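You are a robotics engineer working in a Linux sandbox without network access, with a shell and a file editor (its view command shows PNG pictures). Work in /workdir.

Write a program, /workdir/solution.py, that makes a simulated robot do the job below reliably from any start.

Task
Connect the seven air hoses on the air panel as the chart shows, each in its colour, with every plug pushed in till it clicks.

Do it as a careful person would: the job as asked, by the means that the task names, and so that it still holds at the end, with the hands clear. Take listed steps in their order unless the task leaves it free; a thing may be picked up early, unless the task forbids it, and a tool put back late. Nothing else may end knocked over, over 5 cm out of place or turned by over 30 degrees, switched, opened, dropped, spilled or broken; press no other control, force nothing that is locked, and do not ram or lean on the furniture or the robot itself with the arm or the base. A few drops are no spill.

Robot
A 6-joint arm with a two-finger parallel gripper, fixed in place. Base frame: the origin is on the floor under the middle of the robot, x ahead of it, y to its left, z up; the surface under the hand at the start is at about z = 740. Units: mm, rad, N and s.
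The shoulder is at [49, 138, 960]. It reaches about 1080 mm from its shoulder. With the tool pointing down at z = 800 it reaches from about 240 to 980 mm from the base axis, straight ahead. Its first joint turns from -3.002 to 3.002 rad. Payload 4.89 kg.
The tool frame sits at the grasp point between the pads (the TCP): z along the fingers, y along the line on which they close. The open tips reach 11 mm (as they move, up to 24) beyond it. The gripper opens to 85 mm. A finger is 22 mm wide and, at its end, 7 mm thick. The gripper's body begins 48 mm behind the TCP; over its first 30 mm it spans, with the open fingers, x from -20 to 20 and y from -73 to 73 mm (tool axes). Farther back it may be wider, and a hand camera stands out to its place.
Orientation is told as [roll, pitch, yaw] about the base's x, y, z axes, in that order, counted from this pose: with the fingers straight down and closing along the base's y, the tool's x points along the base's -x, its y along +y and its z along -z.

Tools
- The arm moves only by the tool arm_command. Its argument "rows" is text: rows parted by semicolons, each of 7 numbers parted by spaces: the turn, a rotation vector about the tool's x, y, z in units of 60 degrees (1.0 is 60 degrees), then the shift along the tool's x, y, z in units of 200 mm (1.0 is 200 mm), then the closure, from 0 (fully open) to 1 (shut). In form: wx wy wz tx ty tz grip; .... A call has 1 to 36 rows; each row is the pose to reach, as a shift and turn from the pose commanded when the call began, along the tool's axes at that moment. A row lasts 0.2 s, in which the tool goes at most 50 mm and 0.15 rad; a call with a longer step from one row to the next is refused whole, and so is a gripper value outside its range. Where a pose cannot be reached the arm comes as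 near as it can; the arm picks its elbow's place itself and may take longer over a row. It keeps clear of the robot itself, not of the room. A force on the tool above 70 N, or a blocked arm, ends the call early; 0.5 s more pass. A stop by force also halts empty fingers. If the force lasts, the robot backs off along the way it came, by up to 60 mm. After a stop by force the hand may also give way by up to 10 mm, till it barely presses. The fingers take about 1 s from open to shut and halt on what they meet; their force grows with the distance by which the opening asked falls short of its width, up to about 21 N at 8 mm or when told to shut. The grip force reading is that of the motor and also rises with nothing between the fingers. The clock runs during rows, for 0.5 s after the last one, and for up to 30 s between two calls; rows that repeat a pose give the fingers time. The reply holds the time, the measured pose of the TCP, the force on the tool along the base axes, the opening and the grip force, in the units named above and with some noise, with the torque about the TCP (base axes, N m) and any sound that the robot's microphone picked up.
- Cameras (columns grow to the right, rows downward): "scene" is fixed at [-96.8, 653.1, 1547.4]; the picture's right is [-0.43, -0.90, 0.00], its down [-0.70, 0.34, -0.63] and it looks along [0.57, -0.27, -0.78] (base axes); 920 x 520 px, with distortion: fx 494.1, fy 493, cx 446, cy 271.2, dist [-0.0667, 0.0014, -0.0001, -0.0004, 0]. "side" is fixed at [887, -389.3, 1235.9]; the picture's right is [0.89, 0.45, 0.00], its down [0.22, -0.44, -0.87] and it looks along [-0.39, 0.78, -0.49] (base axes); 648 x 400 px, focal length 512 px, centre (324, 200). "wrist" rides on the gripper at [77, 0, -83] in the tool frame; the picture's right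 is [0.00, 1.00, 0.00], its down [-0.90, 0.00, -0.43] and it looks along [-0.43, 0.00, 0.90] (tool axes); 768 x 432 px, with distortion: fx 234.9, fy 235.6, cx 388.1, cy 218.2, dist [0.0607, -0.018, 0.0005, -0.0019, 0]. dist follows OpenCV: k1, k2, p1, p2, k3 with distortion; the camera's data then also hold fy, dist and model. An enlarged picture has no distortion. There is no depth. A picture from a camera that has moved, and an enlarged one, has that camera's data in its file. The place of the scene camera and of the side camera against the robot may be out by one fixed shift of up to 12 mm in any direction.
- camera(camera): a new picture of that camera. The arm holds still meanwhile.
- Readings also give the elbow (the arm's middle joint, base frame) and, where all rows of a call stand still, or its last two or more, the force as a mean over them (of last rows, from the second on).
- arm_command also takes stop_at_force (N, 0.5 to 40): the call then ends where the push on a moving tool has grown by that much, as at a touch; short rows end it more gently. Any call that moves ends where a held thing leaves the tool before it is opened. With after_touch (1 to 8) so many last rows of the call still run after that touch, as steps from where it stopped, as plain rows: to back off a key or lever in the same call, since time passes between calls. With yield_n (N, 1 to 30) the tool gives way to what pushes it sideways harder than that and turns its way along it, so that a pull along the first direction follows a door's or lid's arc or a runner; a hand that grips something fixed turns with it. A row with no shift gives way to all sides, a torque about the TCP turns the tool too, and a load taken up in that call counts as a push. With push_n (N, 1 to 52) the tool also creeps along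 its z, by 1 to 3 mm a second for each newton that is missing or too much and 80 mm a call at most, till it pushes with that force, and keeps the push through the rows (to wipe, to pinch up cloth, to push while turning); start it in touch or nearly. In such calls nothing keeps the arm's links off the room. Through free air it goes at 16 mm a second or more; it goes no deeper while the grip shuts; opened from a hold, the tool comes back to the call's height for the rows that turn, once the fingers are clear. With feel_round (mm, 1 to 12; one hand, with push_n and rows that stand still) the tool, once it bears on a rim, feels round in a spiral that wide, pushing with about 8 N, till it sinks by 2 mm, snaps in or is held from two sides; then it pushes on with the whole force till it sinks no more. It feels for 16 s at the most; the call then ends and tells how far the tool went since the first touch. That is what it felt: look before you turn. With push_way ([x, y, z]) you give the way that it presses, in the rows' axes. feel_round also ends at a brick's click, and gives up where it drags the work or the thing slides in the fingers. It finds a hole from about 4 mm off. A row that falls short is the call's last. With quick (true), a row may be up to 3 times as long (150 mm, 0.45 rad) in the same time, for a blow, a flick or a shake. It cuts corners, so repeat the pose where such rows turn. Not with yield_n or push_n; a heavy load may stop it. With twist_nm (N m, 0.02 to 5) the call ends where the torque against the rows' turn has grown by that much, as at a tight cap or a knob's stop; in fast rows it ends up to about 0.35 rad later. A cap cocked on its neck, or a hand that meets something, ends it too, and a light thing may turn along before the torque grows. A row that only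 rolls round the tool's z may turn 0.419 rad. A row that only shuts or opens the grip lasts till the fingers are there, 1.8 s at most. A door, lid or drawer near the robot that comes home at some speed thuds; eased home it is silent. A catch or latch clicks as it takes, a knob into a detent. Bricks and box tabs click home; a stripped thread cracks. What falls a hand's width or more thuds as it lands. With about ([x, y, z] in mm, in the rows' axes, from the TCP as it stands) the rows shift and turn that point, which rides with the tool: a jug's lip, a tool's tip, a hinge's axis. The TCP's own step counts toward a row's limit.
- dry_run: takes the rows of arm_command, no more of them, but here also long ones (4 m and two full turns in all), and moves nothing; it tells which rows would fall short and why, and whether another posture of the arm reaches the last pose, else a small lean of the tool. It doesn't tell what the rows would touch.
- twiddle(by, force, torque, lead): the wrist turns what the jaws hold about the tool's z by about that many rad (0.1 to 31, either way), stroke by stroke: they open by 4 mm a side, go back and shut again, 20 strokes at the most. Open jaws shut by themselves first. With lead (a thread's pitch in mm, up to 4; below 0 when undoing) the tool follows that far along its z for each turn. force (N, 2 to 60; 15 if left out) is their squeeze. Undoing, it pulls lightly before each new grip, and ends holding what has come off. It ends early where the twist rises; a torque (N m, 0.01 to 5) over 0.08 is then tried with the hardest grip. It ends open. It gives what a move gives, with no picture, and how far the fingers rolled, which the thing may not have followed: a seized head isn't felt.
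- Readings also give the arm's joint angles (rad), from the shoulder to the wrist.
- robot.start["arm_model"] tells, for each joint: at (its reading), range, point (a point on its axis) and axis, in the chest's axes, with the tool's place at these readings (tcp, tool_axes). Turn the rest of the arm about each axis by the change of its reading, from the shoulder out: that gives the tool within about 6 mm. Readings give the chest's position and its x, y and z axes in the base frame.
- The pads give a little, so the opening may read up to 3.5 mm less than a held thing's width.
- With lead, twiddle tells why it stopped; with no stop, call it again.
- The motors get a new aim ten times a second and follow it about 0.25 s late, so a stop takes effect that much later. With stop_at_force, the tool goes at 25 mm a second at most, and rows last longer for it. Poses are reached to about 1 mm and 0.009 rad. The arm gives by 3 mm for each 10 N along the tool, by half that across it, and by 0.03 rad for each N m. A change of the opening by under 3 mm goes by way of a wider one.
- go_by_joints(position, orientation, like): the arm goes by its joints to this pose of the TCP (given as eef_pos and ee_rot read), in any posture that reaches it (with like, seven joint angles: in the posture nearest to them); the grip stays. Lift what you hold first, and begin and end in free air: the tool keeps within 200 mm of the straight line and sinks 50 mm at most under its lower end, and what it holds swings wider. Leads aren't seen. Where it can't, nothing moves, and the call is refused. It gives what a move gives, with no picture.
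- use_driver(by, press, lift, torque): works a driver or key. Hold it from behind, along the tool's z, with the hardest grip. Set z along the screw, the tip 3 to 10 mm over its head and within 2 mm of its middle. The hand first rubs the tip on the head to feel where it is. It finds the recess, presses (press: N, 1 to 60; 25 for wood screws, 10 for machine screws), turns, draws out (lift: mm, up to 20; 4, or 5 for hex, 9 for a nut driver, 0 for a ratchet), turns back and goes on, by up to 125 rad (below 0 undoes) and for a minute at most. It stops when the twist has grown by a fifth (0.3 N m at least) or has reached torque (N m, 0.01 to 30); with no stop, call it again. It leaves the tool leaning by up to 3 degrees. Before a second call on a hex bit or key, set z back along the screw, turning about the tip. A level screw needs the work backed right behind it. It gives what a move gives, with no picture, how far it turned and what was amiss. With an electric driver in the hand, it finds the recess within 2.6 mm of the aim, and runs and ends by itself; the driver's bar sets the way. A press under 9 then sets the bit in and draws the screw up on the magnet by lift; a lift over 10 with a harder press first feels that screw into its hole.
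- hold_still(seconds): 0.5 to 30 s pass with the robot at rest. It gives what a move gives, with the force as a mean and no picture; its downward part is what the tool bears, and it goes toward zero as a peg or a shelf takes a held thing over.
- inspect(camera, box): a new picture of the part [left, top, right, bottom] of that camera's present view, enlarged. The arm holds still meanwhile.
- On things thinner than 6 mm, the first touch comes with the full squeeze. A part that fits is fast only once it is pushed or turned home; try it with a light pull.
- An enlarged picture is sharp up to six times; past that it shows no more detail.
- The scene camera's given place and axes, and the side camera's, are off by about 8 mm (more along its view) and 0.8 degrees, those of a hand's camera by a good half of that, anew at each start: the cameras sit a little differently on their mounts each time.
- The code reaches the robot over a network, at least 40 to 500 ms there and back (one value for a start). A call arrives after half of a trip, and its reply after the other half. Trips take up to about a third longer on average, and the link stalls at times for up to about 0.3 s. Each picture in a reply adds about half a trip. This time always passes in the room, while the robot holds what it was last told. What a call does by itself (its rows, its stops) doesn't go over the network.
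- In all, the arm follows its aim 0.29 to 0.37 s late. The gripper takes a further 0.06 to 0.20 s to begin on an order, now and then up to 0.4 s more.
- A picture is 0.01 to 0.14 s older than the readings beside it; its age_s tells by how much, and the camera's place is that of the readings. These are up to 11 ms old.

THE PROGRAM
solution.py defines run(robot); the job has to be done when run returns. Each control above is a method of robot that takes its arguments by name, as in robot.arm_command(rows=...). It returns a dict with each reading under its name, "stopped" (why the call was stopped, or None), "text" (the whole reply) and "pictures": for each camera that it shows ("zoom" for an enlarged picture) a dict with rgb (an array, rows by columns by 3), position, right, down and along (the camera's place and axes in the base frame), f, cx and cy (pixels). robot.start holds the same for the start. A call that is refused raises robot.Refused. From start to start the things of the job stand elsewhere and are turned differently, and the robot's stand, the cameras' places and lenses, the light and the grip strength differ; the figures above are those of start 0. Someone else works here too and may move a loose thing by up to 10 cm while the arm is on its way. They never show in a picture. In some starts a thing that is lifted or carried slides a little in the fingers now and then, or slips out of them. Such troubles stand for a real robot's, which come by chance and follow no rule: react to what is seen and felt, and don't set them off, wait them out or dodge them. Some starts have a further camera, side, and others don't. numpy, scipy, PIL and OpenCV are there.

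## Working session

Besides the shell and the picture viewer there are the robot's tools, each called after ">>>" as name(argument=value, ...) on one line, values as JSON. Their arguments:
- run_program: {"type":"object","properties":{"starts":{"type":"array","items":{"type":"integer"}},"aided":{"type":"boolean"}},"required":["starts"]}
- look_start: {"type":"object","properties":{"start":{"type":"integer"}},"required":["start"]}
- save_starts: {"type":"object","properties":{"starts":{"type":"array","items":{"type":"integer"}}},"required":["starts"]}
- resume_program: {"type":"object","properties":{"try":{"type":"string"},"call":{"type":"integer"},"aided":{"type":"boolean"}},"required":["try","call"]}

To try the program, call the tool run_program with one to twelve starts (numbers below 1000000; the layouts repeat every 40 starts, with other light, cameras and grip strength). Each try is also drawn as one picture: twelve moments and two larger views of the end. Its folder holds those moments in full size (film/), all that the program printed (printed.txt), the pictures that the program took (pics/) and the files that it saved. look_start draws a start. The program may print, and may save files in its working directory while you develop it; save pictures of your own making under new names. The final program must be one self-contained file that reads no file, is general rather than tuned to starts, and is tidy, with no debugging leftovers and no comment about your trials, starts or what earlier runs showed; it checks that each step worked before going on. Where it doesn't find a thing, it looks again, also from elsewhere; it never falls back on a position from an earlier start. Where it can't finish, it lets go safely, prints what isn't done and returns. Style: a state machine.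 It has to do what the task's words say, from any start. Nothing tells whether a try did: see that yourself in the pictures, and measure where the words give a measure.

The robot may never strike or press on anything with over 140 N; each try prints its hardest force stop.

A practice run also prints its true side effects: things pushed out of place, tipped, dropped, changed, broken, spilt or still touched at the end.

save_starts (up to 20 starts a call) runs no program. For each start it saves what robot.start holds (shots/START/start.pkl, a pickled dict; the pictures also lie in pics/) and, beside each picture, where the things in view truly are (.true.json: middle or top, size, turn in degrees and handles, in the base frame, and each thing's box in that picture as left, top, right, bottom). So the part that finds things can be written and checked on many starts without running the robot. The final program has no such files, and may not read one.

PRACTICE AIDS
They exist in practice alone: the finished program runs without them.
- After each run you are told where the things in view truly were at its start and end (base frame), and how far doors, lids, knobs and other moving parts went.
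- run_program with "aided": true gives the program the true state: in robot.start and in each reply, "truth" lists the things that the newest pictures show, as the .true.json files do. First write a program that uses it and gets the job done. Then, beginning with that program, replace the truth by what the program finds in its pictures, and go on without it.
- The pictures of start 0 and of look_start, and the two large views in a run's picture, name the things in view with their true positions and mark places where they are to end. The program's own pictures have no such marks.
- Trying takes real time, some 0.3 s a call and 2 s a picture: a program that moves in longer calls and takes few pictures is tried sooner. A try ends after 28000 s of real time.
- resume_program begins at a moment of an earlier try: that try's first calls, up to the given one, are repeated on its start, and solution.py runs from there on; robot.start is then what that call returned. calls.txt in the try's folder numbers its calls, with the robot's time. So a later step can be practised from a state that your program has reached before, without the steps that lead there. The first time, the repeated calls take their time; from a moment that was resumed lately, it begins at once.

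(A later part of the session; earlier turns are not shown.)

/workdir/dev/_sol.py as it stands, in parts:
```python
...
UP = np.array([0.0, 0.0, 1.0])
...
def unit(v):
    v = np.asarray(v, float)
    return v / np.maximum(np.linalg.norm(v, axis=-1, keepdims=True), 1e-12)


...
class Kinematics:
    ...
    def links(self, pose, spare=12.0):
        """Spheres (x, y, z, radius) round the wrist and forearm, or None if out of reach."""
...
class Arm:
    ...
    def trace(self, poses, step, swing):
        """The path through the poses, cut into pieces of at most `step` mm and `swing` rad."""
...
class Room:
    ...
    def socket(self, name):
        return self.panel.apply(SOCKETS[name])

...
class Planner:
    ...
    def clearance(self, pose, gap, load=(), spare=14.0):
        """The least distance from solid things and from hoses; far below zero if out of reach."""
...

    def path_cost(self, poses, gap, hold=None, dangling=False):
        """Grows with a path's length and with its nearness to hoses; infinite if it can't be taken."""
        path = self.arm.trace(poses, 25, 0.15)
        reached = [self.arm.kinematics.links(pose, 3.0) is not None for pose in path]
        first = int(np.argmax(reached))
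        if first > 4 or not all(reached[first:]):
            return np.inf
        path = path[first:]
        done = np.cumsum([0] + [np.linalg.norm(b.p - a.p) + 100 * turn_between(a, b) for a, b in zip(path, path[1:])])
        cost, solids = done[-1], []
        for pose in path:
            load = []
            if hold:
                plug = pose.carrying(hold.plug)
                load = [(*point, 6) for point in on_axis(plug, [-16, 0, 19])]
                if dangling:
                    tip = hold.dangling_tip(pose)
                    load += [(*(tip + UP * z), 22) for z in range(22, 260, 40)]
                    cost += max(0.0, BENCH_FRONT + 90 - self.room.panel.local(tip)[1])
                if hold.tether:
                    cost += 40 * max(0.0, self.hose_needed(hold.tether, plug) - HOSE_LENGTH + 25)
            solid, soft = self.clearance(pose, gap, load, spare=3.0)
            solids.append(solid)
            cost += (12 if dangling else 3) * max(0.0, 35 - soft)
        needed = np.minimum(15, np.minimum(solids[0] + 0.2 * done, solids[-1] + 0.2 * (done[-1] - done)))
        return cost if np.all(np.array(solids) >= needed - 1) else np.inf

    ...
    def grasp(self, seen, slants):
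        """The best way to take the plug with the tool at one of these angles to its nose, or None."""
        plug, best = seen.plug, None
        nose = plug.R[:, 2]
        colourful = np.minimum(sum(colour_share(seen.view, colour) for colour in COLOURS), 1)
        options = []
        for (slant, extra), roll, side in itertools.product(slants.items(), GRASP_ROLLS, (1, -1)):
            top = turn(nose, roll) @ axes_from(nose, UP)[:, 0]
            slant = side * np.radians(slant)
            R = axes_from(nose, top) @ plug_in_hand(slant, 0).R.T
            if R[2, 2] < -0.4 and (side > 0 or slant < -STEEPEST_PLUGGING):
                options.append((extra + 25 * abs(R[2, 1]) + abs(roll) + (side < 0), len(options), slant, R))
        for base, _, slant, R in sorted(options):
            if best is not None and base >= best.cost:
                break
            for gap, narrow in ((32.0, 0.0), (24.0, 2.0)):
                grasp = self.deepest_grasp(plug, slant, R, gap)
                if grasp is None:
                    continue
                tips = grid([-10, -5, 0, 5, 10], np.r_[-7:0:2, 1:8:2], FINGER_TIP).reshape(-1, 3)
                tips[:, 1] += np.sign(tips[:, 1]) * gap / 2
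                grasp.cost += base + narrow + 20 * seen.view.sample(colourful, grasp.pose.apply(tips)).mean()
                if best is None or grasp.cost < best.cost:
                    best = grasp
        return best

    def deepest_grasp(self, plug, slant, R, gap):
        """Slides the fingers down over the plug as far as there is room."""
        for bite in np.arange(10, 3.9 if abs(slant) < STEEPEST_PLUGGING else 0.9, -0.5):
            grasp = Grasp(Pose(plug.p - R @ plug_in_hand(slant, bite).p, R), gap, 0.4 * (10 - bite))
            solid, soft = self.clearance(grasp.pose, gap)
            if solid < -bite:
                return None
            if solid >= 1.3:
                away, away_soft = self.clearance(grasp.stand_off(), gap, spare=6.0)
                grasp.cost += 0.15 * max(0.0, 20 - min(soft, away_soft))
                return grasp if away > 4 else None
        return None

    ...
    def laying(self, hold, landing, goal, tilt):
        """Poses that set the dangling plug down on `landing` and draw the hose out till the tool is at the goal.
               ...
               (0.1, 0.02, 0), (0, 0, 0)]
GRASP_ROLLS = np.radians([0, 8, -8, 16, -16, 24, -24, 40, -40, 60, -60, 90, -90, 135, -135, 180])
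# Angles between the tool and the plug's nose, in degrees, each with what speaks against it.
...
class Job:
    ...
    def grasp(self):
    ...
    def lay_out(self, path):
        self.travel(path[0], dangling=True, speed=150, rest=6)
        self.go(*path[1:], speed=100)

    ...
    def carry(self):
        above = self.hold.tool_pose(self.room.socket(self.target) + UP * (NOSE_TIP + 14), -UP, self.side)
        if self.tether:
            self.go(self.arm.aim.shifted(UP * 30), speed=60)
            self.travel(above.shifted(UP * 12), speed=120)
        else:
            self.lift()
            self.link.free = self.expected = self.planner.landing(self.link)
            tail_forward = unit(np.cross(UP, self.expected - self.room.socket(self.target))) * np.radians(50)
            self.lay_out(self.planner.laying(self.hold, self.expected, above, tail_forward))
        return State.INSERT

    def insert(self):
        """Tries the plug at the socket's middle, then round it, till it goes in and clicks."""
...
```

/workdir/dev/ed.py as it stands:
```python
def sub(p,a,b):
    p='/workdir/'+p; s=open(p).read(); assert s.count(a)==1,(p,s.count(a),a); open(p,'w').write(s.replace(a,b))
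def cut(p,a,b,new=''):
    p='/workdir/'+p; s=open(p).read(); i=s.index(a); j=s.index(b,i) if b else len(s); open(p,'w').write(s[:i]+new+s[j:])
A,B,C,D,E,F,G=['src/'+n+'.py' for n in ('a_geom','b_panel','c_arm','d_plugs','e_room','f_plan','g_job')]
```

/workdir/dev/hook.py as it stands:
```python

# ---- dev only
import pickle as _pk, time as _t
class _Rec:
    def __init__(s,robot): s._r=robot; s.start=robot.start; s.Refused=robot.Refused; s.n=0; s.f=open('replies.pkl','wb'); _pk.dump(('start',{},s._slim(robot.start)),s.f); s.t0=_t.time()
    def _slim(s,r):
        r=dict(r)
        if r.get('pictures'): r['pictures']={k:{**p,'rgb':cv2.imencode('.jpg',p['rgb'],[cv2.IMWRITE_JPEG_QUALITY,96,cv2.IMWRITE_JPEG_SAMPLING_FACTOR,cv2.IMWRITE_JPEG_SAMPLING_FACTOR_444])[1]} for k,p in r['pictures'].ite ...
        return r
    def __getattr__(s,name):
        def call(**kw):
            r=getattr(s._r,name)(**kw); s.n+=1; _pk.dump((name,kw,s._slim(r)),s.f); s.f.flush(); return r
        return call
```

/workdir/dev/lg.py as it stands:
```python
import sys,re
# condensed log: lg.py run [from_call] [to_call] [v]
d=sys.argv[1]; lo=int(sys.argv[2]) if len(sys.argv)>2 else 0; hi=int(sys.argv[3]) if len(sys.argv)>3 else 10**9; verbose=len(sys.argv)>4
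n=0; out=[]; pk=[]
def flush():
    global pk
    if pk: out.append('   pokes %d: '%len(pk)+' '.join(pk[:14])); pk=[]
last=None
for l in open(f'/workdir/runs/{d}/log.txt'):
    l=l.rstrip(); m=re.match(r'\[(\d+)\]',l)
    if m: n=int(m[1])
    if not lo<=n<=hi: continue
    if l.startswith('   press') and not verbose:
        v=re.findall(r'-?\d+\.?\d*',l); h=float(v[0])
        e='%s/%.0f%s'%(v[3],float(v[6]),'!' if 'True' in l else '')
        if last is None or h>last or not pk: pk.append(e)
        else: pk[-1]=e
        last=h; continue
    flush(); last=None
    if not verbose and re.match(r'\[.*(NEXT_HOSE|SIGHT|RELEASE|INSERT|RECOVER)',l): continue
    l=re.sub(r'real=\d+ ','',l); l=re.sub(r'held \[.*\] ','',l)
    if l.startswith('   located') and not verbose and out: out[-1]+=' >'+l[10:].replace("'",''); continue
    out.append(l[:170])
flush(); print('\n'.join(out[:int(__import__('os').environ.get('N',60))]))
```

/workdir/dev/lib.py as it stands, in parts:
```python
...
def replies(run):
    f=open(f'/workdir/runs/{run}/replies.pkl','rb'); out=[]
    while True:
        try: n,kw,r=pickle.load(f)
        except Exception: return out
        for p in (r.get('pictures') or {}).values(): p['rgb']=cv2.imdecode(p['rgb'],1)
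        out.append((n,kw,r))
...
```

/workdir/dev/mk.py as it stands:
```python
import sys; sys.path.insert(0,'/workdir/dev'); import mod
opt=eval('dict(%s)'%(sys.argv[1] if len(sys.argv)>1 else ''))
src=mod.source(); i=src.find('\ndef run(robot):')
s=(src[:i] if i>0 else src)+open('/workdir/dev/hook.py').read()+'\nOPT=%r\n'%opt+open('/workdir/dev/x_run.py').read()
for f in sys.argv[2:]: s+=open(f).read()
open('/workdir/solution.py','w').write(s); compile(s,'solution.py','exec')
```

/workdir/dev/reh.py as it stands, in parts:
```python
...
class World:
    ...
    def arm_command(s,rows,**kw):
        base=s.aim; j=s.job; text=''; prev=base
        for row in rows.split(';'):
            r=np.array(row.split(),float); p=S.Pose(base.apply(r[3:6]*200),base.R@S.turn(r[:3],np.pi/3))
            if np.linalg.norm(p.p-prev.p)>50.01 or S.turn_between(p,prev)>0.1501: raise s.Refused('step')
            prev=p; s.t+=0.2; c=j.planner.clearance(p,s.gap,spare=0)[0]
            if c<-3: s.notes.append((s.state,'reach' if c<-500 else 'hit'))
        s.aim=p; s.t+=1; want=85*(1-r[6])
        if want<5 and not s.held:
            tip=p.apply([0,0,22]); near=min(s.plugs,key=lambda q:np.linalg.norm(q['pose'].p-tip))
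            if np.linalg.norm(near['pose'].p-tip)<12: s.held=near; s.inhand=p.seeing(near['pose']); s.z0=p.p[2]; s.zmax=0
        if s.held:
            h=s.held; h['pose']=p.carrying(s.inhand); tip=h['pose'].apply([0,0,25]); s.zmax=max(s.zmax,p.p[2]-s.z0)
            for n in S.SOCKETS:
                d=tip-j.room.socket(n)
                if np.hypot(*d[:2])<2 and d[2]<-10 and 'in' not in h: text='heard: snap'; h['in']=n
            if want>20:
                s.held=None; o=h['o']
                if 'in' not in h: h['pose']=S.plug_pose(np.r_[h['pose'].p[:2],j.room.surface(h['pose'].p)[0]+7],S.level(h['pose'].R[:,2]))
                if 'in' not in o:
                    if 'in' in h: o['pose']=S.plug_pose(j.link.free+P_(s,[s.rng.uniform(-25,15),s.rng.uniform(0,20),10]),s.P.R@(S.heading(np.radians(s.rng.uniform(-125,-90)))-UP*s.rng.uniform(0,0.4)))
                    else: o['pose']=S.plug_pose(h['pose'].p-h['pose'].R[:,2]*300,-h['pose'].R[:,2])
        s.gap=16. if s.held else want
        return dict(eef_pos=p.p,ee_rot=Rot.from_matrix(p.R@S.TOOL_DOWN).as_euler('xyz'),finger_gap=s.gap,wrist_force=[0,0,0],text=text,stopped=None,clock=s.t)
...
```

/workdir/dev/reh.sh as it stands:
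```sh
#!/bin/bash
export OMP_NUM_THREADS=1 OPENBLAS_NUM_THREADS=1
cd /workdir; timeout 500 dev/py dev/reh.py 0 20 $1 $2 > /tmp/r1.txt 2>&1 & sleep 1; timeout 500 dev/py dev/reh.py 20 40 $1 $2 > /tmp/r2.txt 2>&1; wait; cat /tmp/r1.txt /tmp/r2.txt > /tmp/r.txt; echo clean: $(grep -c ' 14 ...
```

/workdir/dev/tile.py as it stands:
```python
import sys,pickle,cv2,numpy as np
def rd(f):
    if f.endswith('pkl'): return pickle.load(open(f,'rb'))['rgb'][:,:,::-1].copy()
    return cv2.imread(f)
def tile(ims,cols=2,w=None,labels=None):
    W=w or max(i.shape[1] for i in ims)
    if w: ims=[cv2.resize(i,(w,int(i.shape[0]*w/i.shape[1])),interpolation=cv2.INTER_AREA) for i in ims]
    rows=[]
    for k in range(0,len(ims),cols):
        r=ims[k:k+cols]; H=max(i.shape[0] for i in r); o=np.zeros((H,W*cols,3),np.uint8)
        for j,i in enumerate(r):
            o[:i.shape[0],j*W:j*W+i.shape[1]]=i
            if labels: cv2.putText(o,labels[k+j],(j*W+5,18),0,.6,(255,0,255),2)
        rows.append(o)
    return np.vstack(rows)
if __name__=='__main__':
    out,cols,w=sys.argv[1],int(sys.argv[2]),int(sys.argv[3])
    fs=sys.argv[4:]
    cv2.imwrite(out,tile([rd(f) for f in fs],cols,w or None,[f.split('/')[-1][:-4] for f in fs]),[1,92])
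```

View /workdir/view/a.jpg

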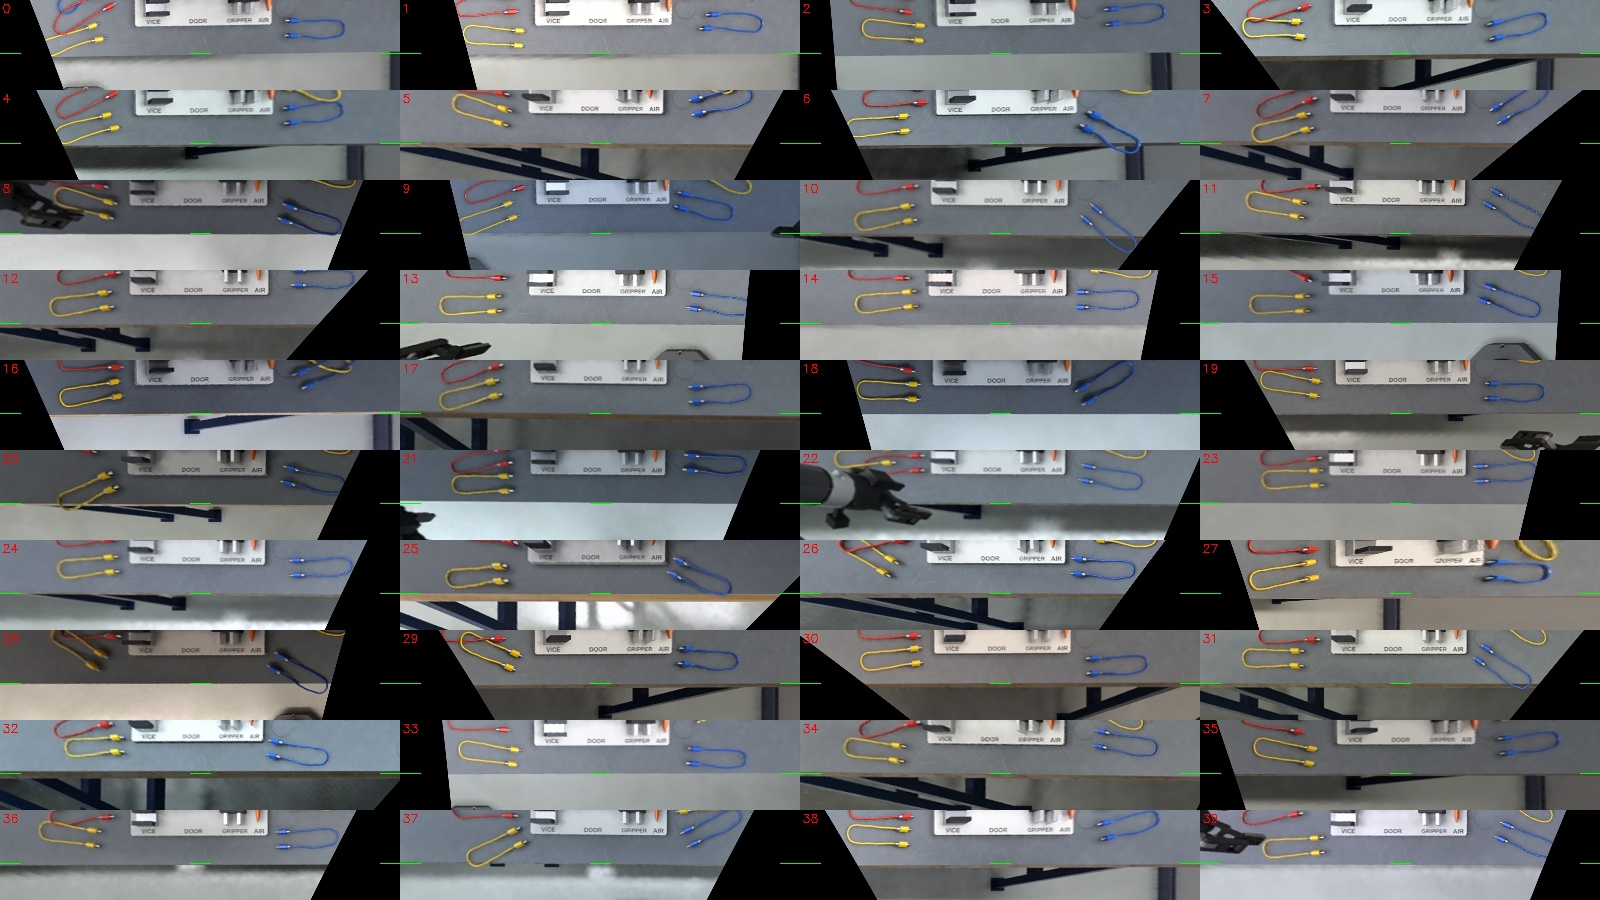

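```bash
cd /workdir && dev/py - <<'EOF'
from ed import *
sub(G,'''            tail_forward = unit(np.cross(UP, self.expected - self.room.socket(self.target))) * np.radians(50)
            self.lay_out(self.planner.laying(self.hold, self.expected, above, tail_forward))
''','''            tail_forward = unit(np.cross(UP, self.expected - self.room.socket(self.target)))
            paths = [self.planner.laying(self.hold, self.expected, above, tail_forward * tilt)
                     for tilt in np.radians([50, 43, 35, 25, 0])]
            self.lay_out(next((path for path in paths if self.planner.reaches(path)), paths[0]))
''')
sub(F,'''    def path_cost(''','''    def reaches(self, poses):
        return all(self.arm.kinematics.links(pose, 6.0) is not None for pose in self.arm.trace(poses, 25, 0.15))

    def path_cost(''')
sub(F,"GRASP_ROLLS = np.radians([0, 8, -8, 16, -16, 24,","GRASP_ROLLS = np.radians([0, 8, -8, 12, -12, 16, -16, 24,")
sub(F,"((32.0, 0.0), (24.0, 2.0))","((32.0, 0.0), (24.0, 2.0), (21.0, 5.0))")
sub(F,"            solid, soft = self.clearance(grasp.pose, gap)\n","            solid, soft = self.clearance(grasp.pose, gap, spare=14.0 if gap > 22 else 8.0)\n")
EOF
dev/reh.sh 2 1
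```

```text
clean: 40
```

```bash
cd /workdir && grep -n "reaches\|21.0, 5.0\|def plug_at" src/*.py && rm -rf /tmp/src_G2 && cp -r src /tmp/src_G2 && python3 dev/mk.py "watch=('RECOVER','FINISH'),cams=('side','scene'),inhand=0,trouble=5,real=1700" && ls runs | tail -3
```

```text
src/d_plugs.py:118:def plug_at(view, colour, pixel, room):
src/f_plan.py:35:    """Chooses poses and paths that the arm reaches and that touch nothing."""
src/f_plan.py:50:    def reaches(self, poses):
src/f_plan.py:147:            for gap, narrow in ((32.0, 0.0), (24.0, 2.0), (21.0, 5.0)):
src/g_job.py:322:            self.lay_out(next((path for path in paths if self.planner.reaches(path)), paths[0]))
017_start35
018_start0
018_start35
```

>>> run_program(starts=[49,69,56,64])

```text
start 49: the program ran to its end; ended at 745 s after 405 calls; force stops 0; side effects: none; picture: runs/019_start49/film.png
truly, at the start (base frame, mm): blue air hose middle [411.0, 537.0, 744.0]; blue hose plug middle [441.0, 443.0, 747.0], turned 125.0 degrees; blue hose plug middle [479.0, 466.0, 747.0], turned 120.0 degrees; yellow air hose middle [883.0, -99.0, 744.0]; yellow hose plug middle [825.0, -20.0, 747.0], turned 119.0 degrees; yellow hose plug middle [866.0, -3.0, 747.0], turned 109.0 degrees; blue air hose middle [780.0, -118.0, 744.0]; blue hose plug middle [713.0, -45.0, 747.0], turned 123.0 degrees; blue hose plug middle [752.0, -24.0, 747.0], turned 121.0 degrees; yellow air hose middle [259.0, 355.0, 744.0]; yellow hose plug middle [336.0, 294.0, 747.0], turned 164.0 degrees; yellow hose plug middle [355.0, 334.0, 747.0], turned 148.0 degrees; yellow air hose middle [494.0, 571.0, 744.0]; yellow hose plug middle [550.0, 490.0, 747.0], turned 146.0 degrees; yellow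 hose plug middle [579.0, 522.0, 747.0], turned 130.0 degrees; blue air hose middle [988.0, 88.0, 744.0]
truly, at the end (base frame, mm): blue air hose middle [745.0, 162.0, 879.0]; blue hose plug middle [747.0, 227.0, 801.0], turned 125.0 degrees; blue hose plug middle [684.0, 139.0, 797.0], turned -75.0 degrees; yellow air hose middle [585.0, 299.0, 878.0]; yellow hose plug middle [650.0, 323.0, 801.0], turned -55.0 degrees; yellow hose plug middle [579.0, 243.0, 797.0], turned -15.0 degrees; blue air hose middle [591.0, 284.0, 877.0]; blue hose plug middle [505.0, 318.0, 797.0], turned 19.0 degrees; blue hose plug middle [674.0, 299.0, 802.0], turned -59.0 degrees; yellow air hose middle [610.0, 272.0, 882.0]; yellow hose plug middle [535.0, 289.0, 797.0], turned 19.0 degrees; yellow hose plug middle [699.0, 275.0, 802.0], turned 126.0 degrees; yellow air hose middle [748.0, 173.0, 879.0]; yellow hose plug middle [723.0, 250.0, 801.0], turned 125.0 degrees; yellow hose plug middle [711.0, 112.0, 797.0], turned -145.0 degrees; blue air hose middle [636.0, 252.0, 881.0]
plugged 1234567ABCDEFG clock 744.6 real 688

start 69: the program ran to its end; ended at 787 s after 452 calls; force stops 0; side effects: none; picture: runs/019_start69/film.png
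truly, at the start (base frame, mm): blue air hose middle [415.0, 793.0, 744.0]; blue hose plug middle [458.0, 705.0, 747.0], turned 134.0 degrees; blue hose plug middle [493.0, 733.0, 747.0], turned 128.0 degrees; yellow air hose middle [928.0, 217.0, 744.0]; yellow hose plug middle [844.0, 267.0, 747.0], turned 142.0 degrees; yellow hose plug middle [875.0, 299.0, 747.0], turned 132.0 degrees; blue air hose middle [783.0, 162.0, 744.0]; blue hose plug middle [705.0, 222.0, 747.0], turned 133.0 degrees; blue hose plug middle [739.0, 250.0, 747.0], turned 130.0 degrees; yellow air hose middle [322.0, 680.0, 745.0]; yellow hose plug middle [335.0, 582.0, 747.0], turned 87.0 degrees; yellow hose plug middle [376.0, 598.0, 747.0], turned 47.0 degrees; yellow air hose middle [503.0, 861.0, 744.0]; yellow hose plug middle [549.0, 774.0, 747.0], turned 140.0 degrees; yellow hose plug middle [582.0, 803.0, 747.0], turned 124.0 degrees; blue air hose middle [992.0, 306.0, 744.0]
truly, at the end (base frame, mm): blue air hose middle [743.0, 442.0, 880.0]; blue hose plug middle [747.0, 509.0, 801.0], turned 126.0 degrees; blue hose plug middle [685.0, 422.0, 797.0], turned -151.0 degrees; yellow air hose middle [590.0, 577.0, 882.0]; yellow hose plug middle [650.0, 606.0, 802.0], turned -45.0 degrees; yellow hose plug middle [580.0, 526.0, 797.0], turned -15.0 degrees; blue air hose middle [589.0, 571.0, 881.0]; blue hose plug middle [504.0, 601.0, 798.0], turned 0.0 degrees; blue hose plug middle [674.0, 581.0, 801.0], turned -55.0 degrees; yellow air hose middle [725.0, 454.0, 886.0]; yellow hose plug middle [711.0, 395.0, 797.0], turned 50.0 degrees; yellow hose plug middle [723.0, 533.0, 801.0], turned 125.0 degrees; yellow air hose middle [623.0, 526.0, 868.0]; yellow hose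 plug middle [698.0, 558.0, 801.0], turned 126.0 degrees; yellow hose plug middle [534.0, 571.0, 797.0], turned -136.0 degrees; blue air hose middle [634.0, 537.0, 882.0]
plugged 1234567ABCDEFG clock 786.9 real 756

start 56: the program ran to its end; ended at 926 s after 453 calls; force stops 0; side effects: none; picture: runs/019_start56/film.png
truly, at the start (base frame, mm): blue air hose middle [325.0, 605.0, 744.0]; blue hose plug middle [360.0, 514.0, 747.0], turned 128.0 degrees; blue hose plug middle [396.0, 538.0, 747.0], turned 123.0 degrees; yellow air hose middle [764.0, 22.0, 745.0]; yellow hose plug middle [707.0, 102.0, 747.0], turned 153.0 degrees; yellow hose plug middle [749.0, 120.0, 747.0], turned -167.0 degrees; blue air hose middle [756.0, 4.0, 747.0]; blue hose plug middle [662.0, 15.0, 747.0], turned 96.0 degrees; blue hose plug middle [672.0, 60.0, 747.0], turned -24.0 degrees; yellow air hose middle [177.0, 469.0, 744.0]; yellow hose plug middle [243.0, 395.0, 747.0], turned 153.0 degrees; yellow hose plug middle [268.0, 431.0, 747.0], turned 138.0 degrees; yellow air hose middle [533.0, 727.0, 744.0]; yellow hose plug middle [531.0, 629.0, 747.0], turned 110.0 degrees; yellow hose plug middle [574.0, 638.0, 747.0], turned 95.0 degrees; blue air hose middle [863.0, 178.0, 744.0]
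truly, at the end (base frame, mm): blue air hose middle [635.0, 267.0, 882.0]; blue hose plug middle [641.0, 332.0, 801.0], turned 125.0 degrees; blue hose plug middle [578.0, 244.0, 797.0], turned -75.0 degrees; yellow air hose middle [543.0, 350.0, 856.0]; yellow hose plug middle [474.0, 349.0, 797.0], turned 43.0 degrees; yellow hose plug middle [545.0, 428.0, 801.0], turned -55.0 degrees; blue air hose middle [486.0, 384.0, 874.0]; blue hose plug middle [399.0, 424.0, 797.0], turned 45.0 degrees; blue hose plug middle [568.0, 404.0, 801.0], turned -55.0 degrees; yellow air hose middle [621.0, 277.0, 885.0]; yellow hose plug middle [605.0, 218.0, 797.0], turned 45.0 degrees; yellow hose plug middle [617.0, 356.0, 801.0], turned 131.0 degrees; yellow air hose middle [516.0, 353.0, 874.0]; yellow hose plug middle [593.0, 380.0, 801.0], turned 127.0 degrees; yellow hose plug middle [428.0, 394.0, 797.0], turned 165.0 degrees; blue air hose middle [556.0, 359.0, 842.0]
plugged 1234567ABCDEFG clock 926.2 real 805

start 64: the program ran to its end; ended at 416 s after 181 calls; force stops 0; side effects: none; picture: runs/019_start64/film.png
truly, at the start (base frame, mm): blue air hose middle [532.0, 675.0, 744.0]; blue hose plug middle [585.0, 593.0, 747.0], turned 140.0 degrees; blue hose plug middle [616.0, 624.0, 747.0], turned 135.0 degrees; yellow air hose middle [1012.0, 116.0, 746.0]; yellow hose plug middle [937.0, 178.0, 747.0], turned 55.0 degrees; yellow hose plug middle [970.0, 204.0, 747.0], turned -47.0 degrees; blue air hose middle [934.0, 30.0, 744.0]; blue hose plug middle [849.0, 78.0, 747.0], turned 141.0 degrees; blue hose plug middle [878.0, 111.0, 747.0], turned 138.0 degrees; yellow air hose middle [403.0, 548.0, 744.0]; yellow hose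 plug middle [463.0, 470.0, 747.0], turned 149.0 degrees; yellow hose plug middle [491.0, 504.0, 747.0], turned 134.0 degrees; yellow air hose middle [576.0, 786.0, 744.0]; yellow hose plug middle [616.0, 695.0, 747.0], turned 135.0 degrees; yellow hose plug middle [651.0, 721.0, 747.0], turned 120.0 degrees; blue air hose middle [1047.0, 158.0, 744.0]
truly, at the end (base frame, mm): blue air hose middle [827.0, 303.0, 806.0]; blue hose plug middle [853.0, 403.0, 801.0], turned 126.0 degrees; blue hose plug middle [701.0, 247.0, 750.0], turned -129.0 degrees; yellow air hose middle [1012.0, 116.0, 746.0]; yellow hose plug middle [937.0, 178.0, 747.0], turned 55.0 degrees; yellow hose plug middle [970.0, 204.0, 747.0], turned -47.0 degrees; blue air hose middle [934.0, 30.0, 744.0]; blue hose plug middle [849.0, 78.0, 747.0], turned 137.0 degrees; blue hose plug middle [878.0, 111.0, 747.0], turned 115.0 degrees; yellow air hose middle [801.0, 325.0, 816.0]; yellow hose plug middle [687.0, 261.0, 750.0], turned 100.0 degrees; yellow hose plug middle [829.0, 427.0, 802.0], turned 126.0 degrees; yellow air hose middle [576.0, 786.0, 744.0]; yellow hose plug middle [616.0, 695.0, 747.0], turned 135.0 degrees; yellow hose plug middle [651.0, 721.0, 747.0], turned 120.0 degrees; blue air hose middle [1047.0, 158.0, 744.0]
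plugged 567G clock 413.6 real 385
```

```bash
cd /workdir; N=70 python3 dev/lg.py 019_start64; for s in 49 69 56; do echo == $s; N=200 python3 dev/lg.py 019_start$s | grep -v "GRASP .*>\|CARRY\|free\|NOTE_END\|SEARCH [0-9]" | cut -c1-130; done; python3 dev/tile.py view/a.jpg 2 900 runs/019_start49/w*FINISH* runs/019_start69/w*FINISH* runs/019_start56/w*FINISH*
```

```text
[0] t=0 FIND_PANEL None
[2] t=5 CALIBRATE None
[14] t=28 READ_CHART None
[16] t=32 SEARCH 7G
[20] t=40 GRASP 7G (-268.9 -90.8 7.0) yaw 7 pitch 0 m1.00 > ((-268.9 -91.0 7.0) yaw 6 pitch -0, 0.69)
[27] t=55 CARRY 7G slant 45 gap 16.0
   pokes 1: -13.5/12!
   free [ 157. -240.    0.]
[45] t=101 GRASP 7G (172.2 -234.2 7.0) yaw -52 pitch 0 m1.00 > ((172.1 -234.9 7.8) yaw -49 pitch 3, 0.98)
[52] t=115 CARRY 7G slant 61 gap 16.0
   pokes 1: -11.8/9!
[64] t=138 SEARCH 6E
[69] t=149 GRASP 6E (-256.9 -56.5 7.0) yaw 0 pitch 0 m1.00 > ((-257.1 -56.4 7.0) yaw 1 pitch -0, 0.91)
[76] t=163 CARRY 6E slant 45 gap 16.0
   pokes 1: -12.7/10!
[91] t=202 NOTE_END 6E
   free [  75. -227.   18.]
[94] t=210 SEARCH 5F
[98] t=220 GRASP 5F (-260.7 -185.5 7.0) yaw 6 pitch 0 m1.00 > ((-260.6 -185.8 7.0) yaw 6 pitch -0, 0.93)
[105] t=234 CARRY 5F slant 45 gap 16.1
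   pokes 1: -12.1/10!
   free [  15. -240.    0.]
[122] t=278 GRASP 5F (50.6 -224.5 17.2) yaw -113 pitch 19 m0.94 > ((52.1 -216.2 8.9) yaw -112 pitch 12, 1.0)
GRASP: the hand met something on its way to the plug
[130] t=293 SEARCH 5F
[135] t=305 GRASP 5F (145.3 -0.3 34.1) yaw 84 pitch 32 m0.96 > None
GRASP: the plug is no longer where it was seen
[141] t=320 SEARCH 5F
[146] t=335 GRASP 5F (144.0 6.8 30.2) yaw 97 pitch 40 m0.83 > None
GRASP: the plug is no longer where it was seen
[153] t=353 SEARCH 5F
[160] t=374 GRASP 5F (31.5 -1.5 47.1) yaw -155 pitch -0 m0.61 > None
GRASP: the plug is no longer where it was seen
[166] t=385 SEARCH 5F
[171] t=398 GRASP 5F (35.3 -0.9 48.1) yaw -38 pitch -0 m0.67
GRASP: the hand can't get at the plug
[175] t=404 SEARCH 5F
SIGHT: the plug is not where it was expected
dev stop
== 49
[0] t=0 FIND_PANEL None
[2] t=5 CALIBRATE None
[14] t=22 READ_CHART None
   pokes 1: -11.5/9!
   pokes 1: -11.7/10!
   pokes 1: -12.7/14!
   pokes 1: -12./9!
   pokes 1: -13./14!
   pokes 1: -12.5/9!
   pokes 1: -11.3/9!
   pokes 1: -11.8/9!
   pokes 1: -12.6/9!
[266] t=505 MOVE_HOSE 1D slant 90 gap 15.8
   pokes 1: -12.8/11!
   pokes 2: 0.5/11 -12.5/10!
   pokes 2: -0.4/15 -13./11!
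   pokes 1: -12.8/10!
   pokes 2: -1.2/8 -12.3/12!
[401] t=740 FINISH 2C
== 69
[0] t=0 FIND_PANEL None
[2] t=6 CALIBRATE None
[14] t=22 READ_CHART None
   pokes 1: -11.5/9!
   pokes 1: -12.5/9!
   pokes 1: -12.5/13!
   pokes 1: -12.9/11!
GRASP: the hand met something on its way to the plug
   pokes 1: -12.8/9!
   pokes 1: -12.4/9!
[189] t=319 MOVE_HOSE 4B slant 105 gap 15.9
   pokes 1: -12.5/13!
   pokes 1: -12.7/13!
GRASP: the plug is no longer where it was seen
[268] t=479 GRASP 2C (130.7 2.8 37.2) yaw 21 pitch 20 m0.57
GRASP: the hand can't get at the plug
SIGHT: the plug is not where it was expected
   pokes 1: -11.6/10!
[320] t=566 MOVE_HOSE 1D slant 90 gap 15.9
   pokes 1: -12.6/13!
   pokes 2: -0.4/14 -11.8/9!
   pokes 1: -13.4/10!
   pokes 1: -11.5/9!
   pokes 1: -12.9/13!
[448] t=782 FINISH 2C
== 56
[0] t=0 FIND_PANEL None
[2] t=4 CALIBRATE None
[14] t=26 READ_CHART None
   pokes 1: -11.9/10!
   pokes 1: -12.7/11!
   pokes 1: -12.6/9!
   pokes 1: -12.4/9!
   pokes 1: -12.8/10!
   pokes 1: -12.7/9!
[173] t=360 MOVE_HOSE 4B slant 90 gap 16.1
   pokes 1: -12.3/9!
   pokes 1: -12.9/9!
   pokes 1: -12.1/9!
   pokes 1: -12.6/9!
   pokes 11: 0.5/10 0.7/12 0.5/8 0.5/11 0.3/10 0.4/10 0.6/11 0.4/12 -0./9 -10.7/21 -1.3/10
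INSERT: the plug didn't find the socket
[356] t=742 MOVE_HOSE 3A slant 61 gap 14.0
   pokes 1: -13./10!
   pokes 1: -12.4/9!
   pokes 1: -12.9/9!
   pokes 1: -12.7/10!
[449] t=920 FINISH 2C
```

View /workdir/view/a.jpg

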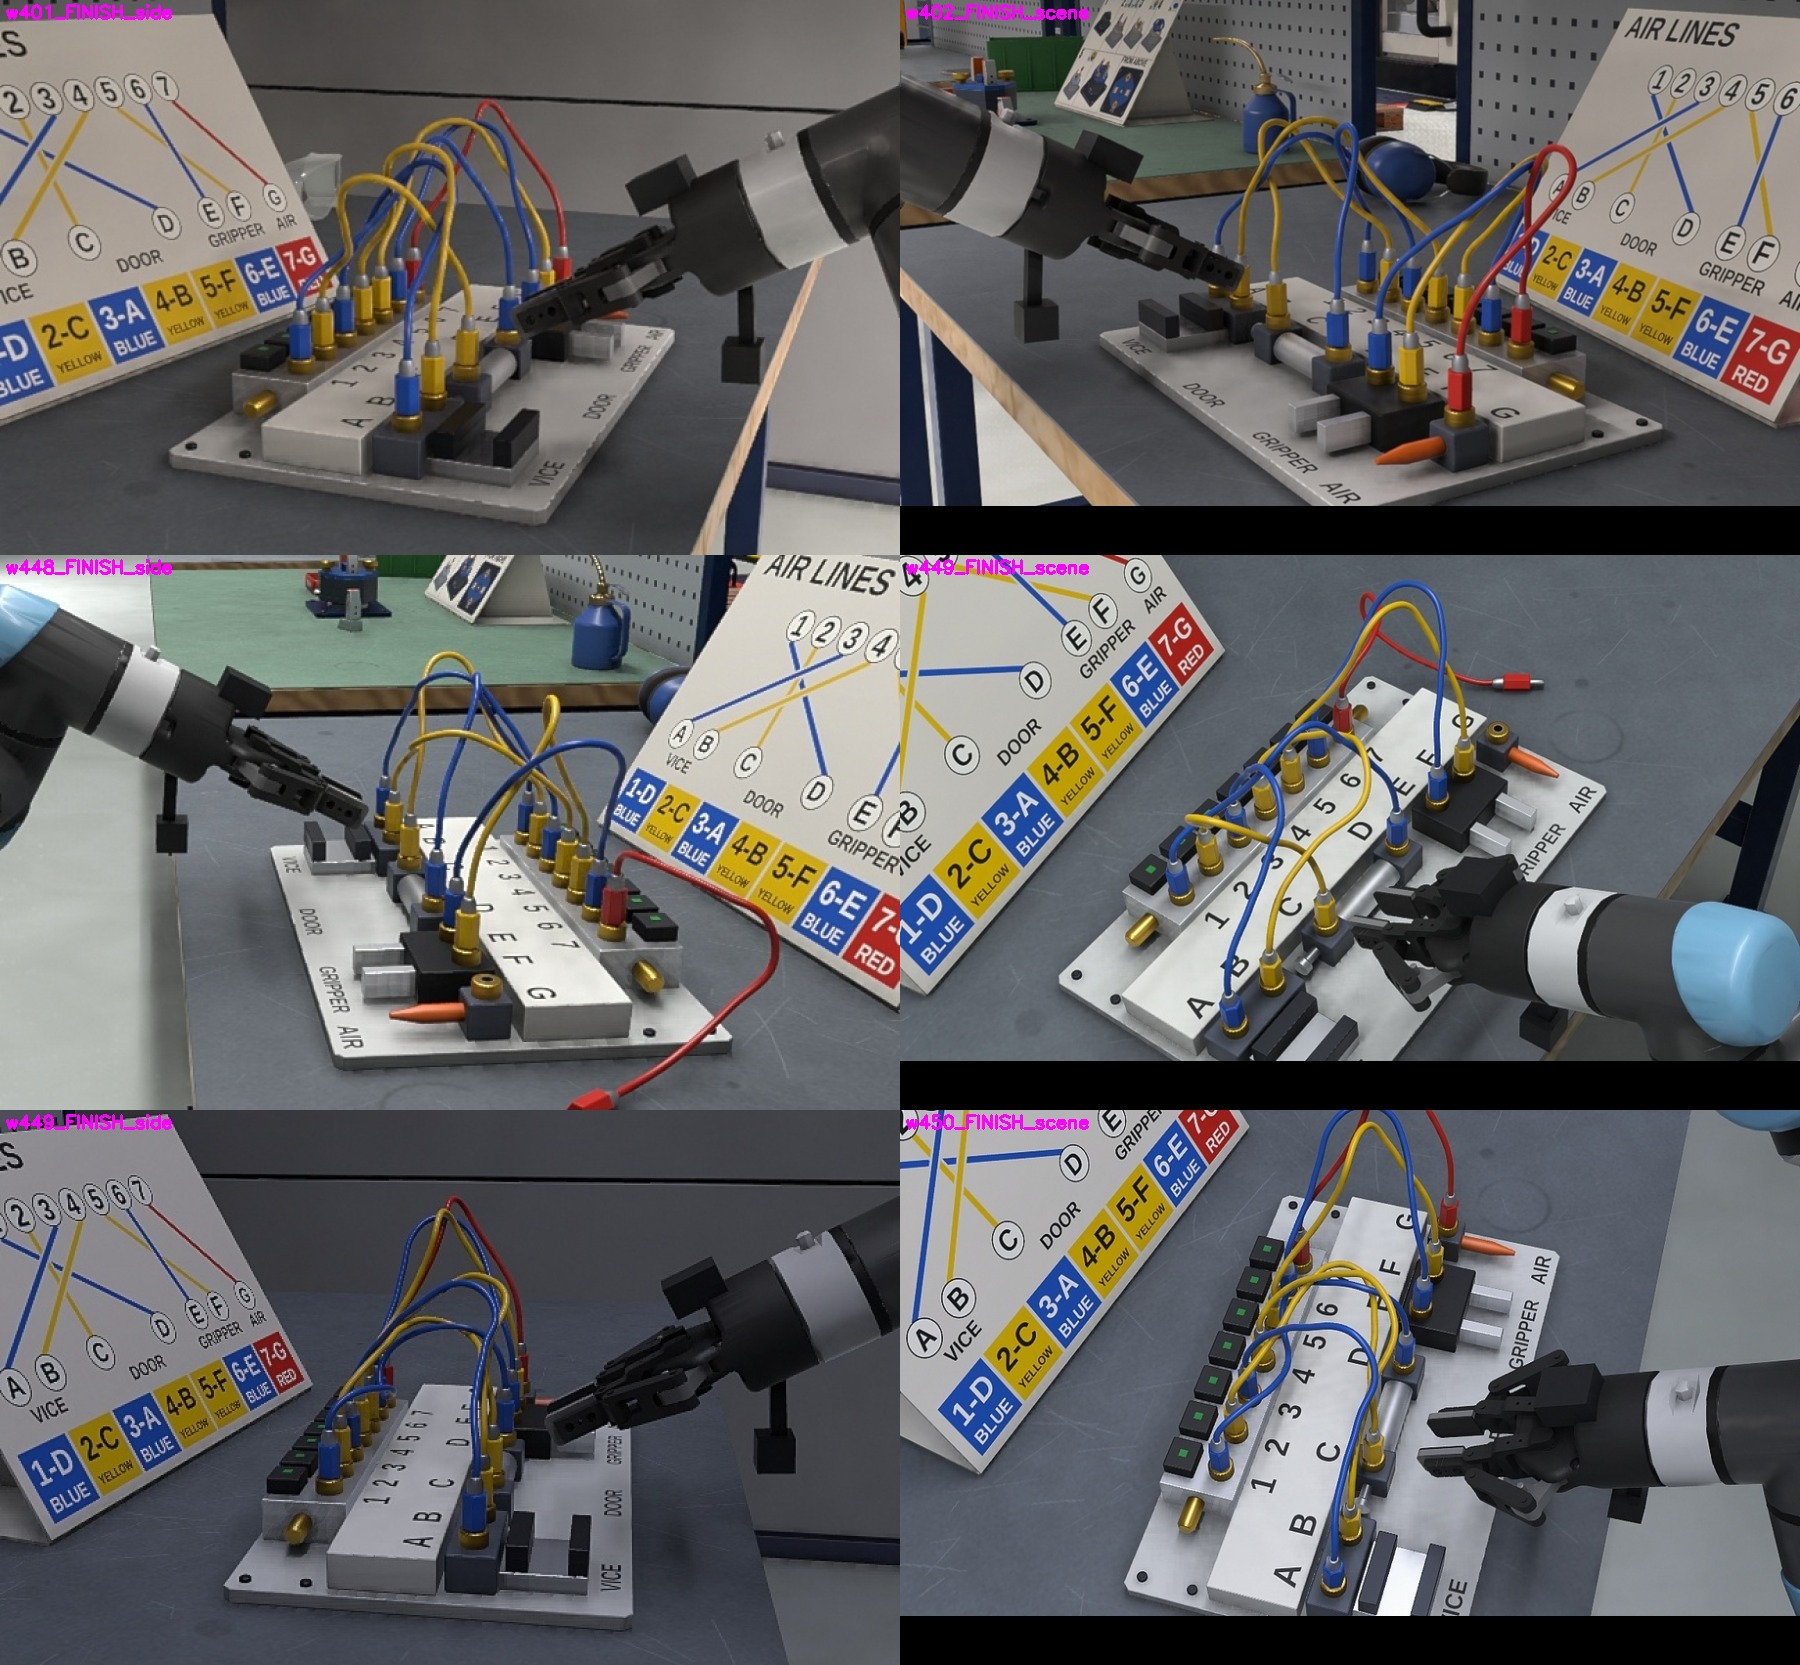

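```bash
cd /workdir && cat dev/calls.py; dev/py - <<'EOF'
from lib import *
for d in ('019_start69','019_start64','019_start56','019_start49'):
    R=replies(d); print(d,[(i,l[7:]) for i,(n,kw,r) in enumerate(R) for l in r.get('text','').splitlines() if l.startswith('heard') and l!='heard: snap'],[(i,r['stopped'][:60]) for i,(n,kw,r) in enumerate(R) if r.get('stopped')])
EOF
N=200 python3 dev/lg.py 019_start69 40 175 | cut -c1-150; python3 dev/calls.py 019_start64 120 130; python3 dev/tile.py view/a.jpg 2 900 runs/019_start64/w12*_RECOVER* $(ls runs/019_start69/w*_RECOVER* | head -4)
```

```text
import sys; sys.path.insert(0,'/workdir/dev')
from lib import *
R=replies(sys.argv[1])
for i in range(int(sys.argv[2]),min(len(R),int(sys.argv[3])+1)):
    n,kw,r=R[i]
    if n=='arm_command':
        extra=[l for l in r['text'].splitlines() if l.startswith(('heard','out of','stopped'))]
        print(i,'t%.0f'%r['clock'],'n%d'%len(kw['rows'].split(';')),np.round(r['eef_pos']),np.round(r.get('mean force',r['wrist_force']),1),r['finger_gap'],r['stopped'] or '',' '.join(extra)[:80])
    else: print(i,n)
019_start69 [(264, 'pop, thud')] []
019_start64 [(154, 'pop, pop, thud')] []
019_start56 [] []
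019_start49 [] []
[44] t=80 GRASP 7G (183.1 -232.8 16.0) yaw -91 pitch 9 m0.90 > ((184.2 -225.9 8.9) yaw -91 pitch 10, 0.91)
[51] t=89 CARRY 7G slant 61 gap 15.9
   pokes 1: -12.5/9!
[63] t=107 SEARCH 6E
[68] t=115 GRASP 6E (-276.0 -64.6 7.0) yaw -7 pitch -0 m1.00 > ((-276.0 -64.6 7.0) yaw -6 pitch -0, 0.9)
[75] t=126 CARRY 6E slant 49 gap 16.0
   pokes 1: -12.5/13!
[90] t=158 NOTE_END 6E
   free [ 110. -217.   14.]
[93] t=165 SEARCH 5F
[97] t=172 GRASP 5F (-270.6 -199.1 6.9) yaw -27 pitch 0 m0.89 > ((-269.3 -199.4 7.0) yaw -27 pitch -0, 0.83)
[104] t=183 CARRY 5F slant 45 gap 16.0
   pokes 1: -12.9/11!
   free [  50. -240.    0.]
[122] t=222 GRASP 5F (75.4 -231.5 15.9) yaw -107 pitch 9 m0.90 > ((76.5 -224.6 9.0) yaw -107 pitch 10, 0.89)
GRASP: the hand met something on its way to the plug
[131] t=231 SEARCH 5F
[136] t=240 GRASP 5F (76.7 -227.0 11.6) yaw -106 pitch 9 m0.93 > ((76.4 -224.4 7.8) yaw -107 pitch 12, 0.87)
[143] t=249 CARRY 5F slant 61 gap 16.1
   pokes 1: -12.8/9!
[158] t=272 GRASP 6E (115.5 -218.3 12.8) yaw -105 pitch 33 m0.92 > ((115.3 -219.7 13.3) yaw -103 pitch 25, 0.88)
[165] t=281 CARRY 6E slant 61 gap 15.7
   pokes 1: -12.4/9!
120 t276 n20 [602. 231. 891.] [ 0.4  0.2 -0.3] 23.8  
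121 t278 n2 [602. 231. 891.] [-0.1  0.   0. ] 85.1  
122 inspect
123 t282 n9 [695. 263. 822.] [-0.7  0.  -0.4] 32.6  
124 inspect
125 t286 n6 [710. 262. 797.] [ 0.1 -0.6  0.2] 32.6  
126 t288 n2 [705. 262. 788.] [ 1.4 -0.4  6.4] 32.6  
127 inspect
128 inspect
129 t290 n2 [705. 262. 788.] [ 1.2 -0.4  6.6] 32.6  
130 t293 n5 [723. 262. 826.] [-1.8 -0.4 -0.2] 32.6  
```

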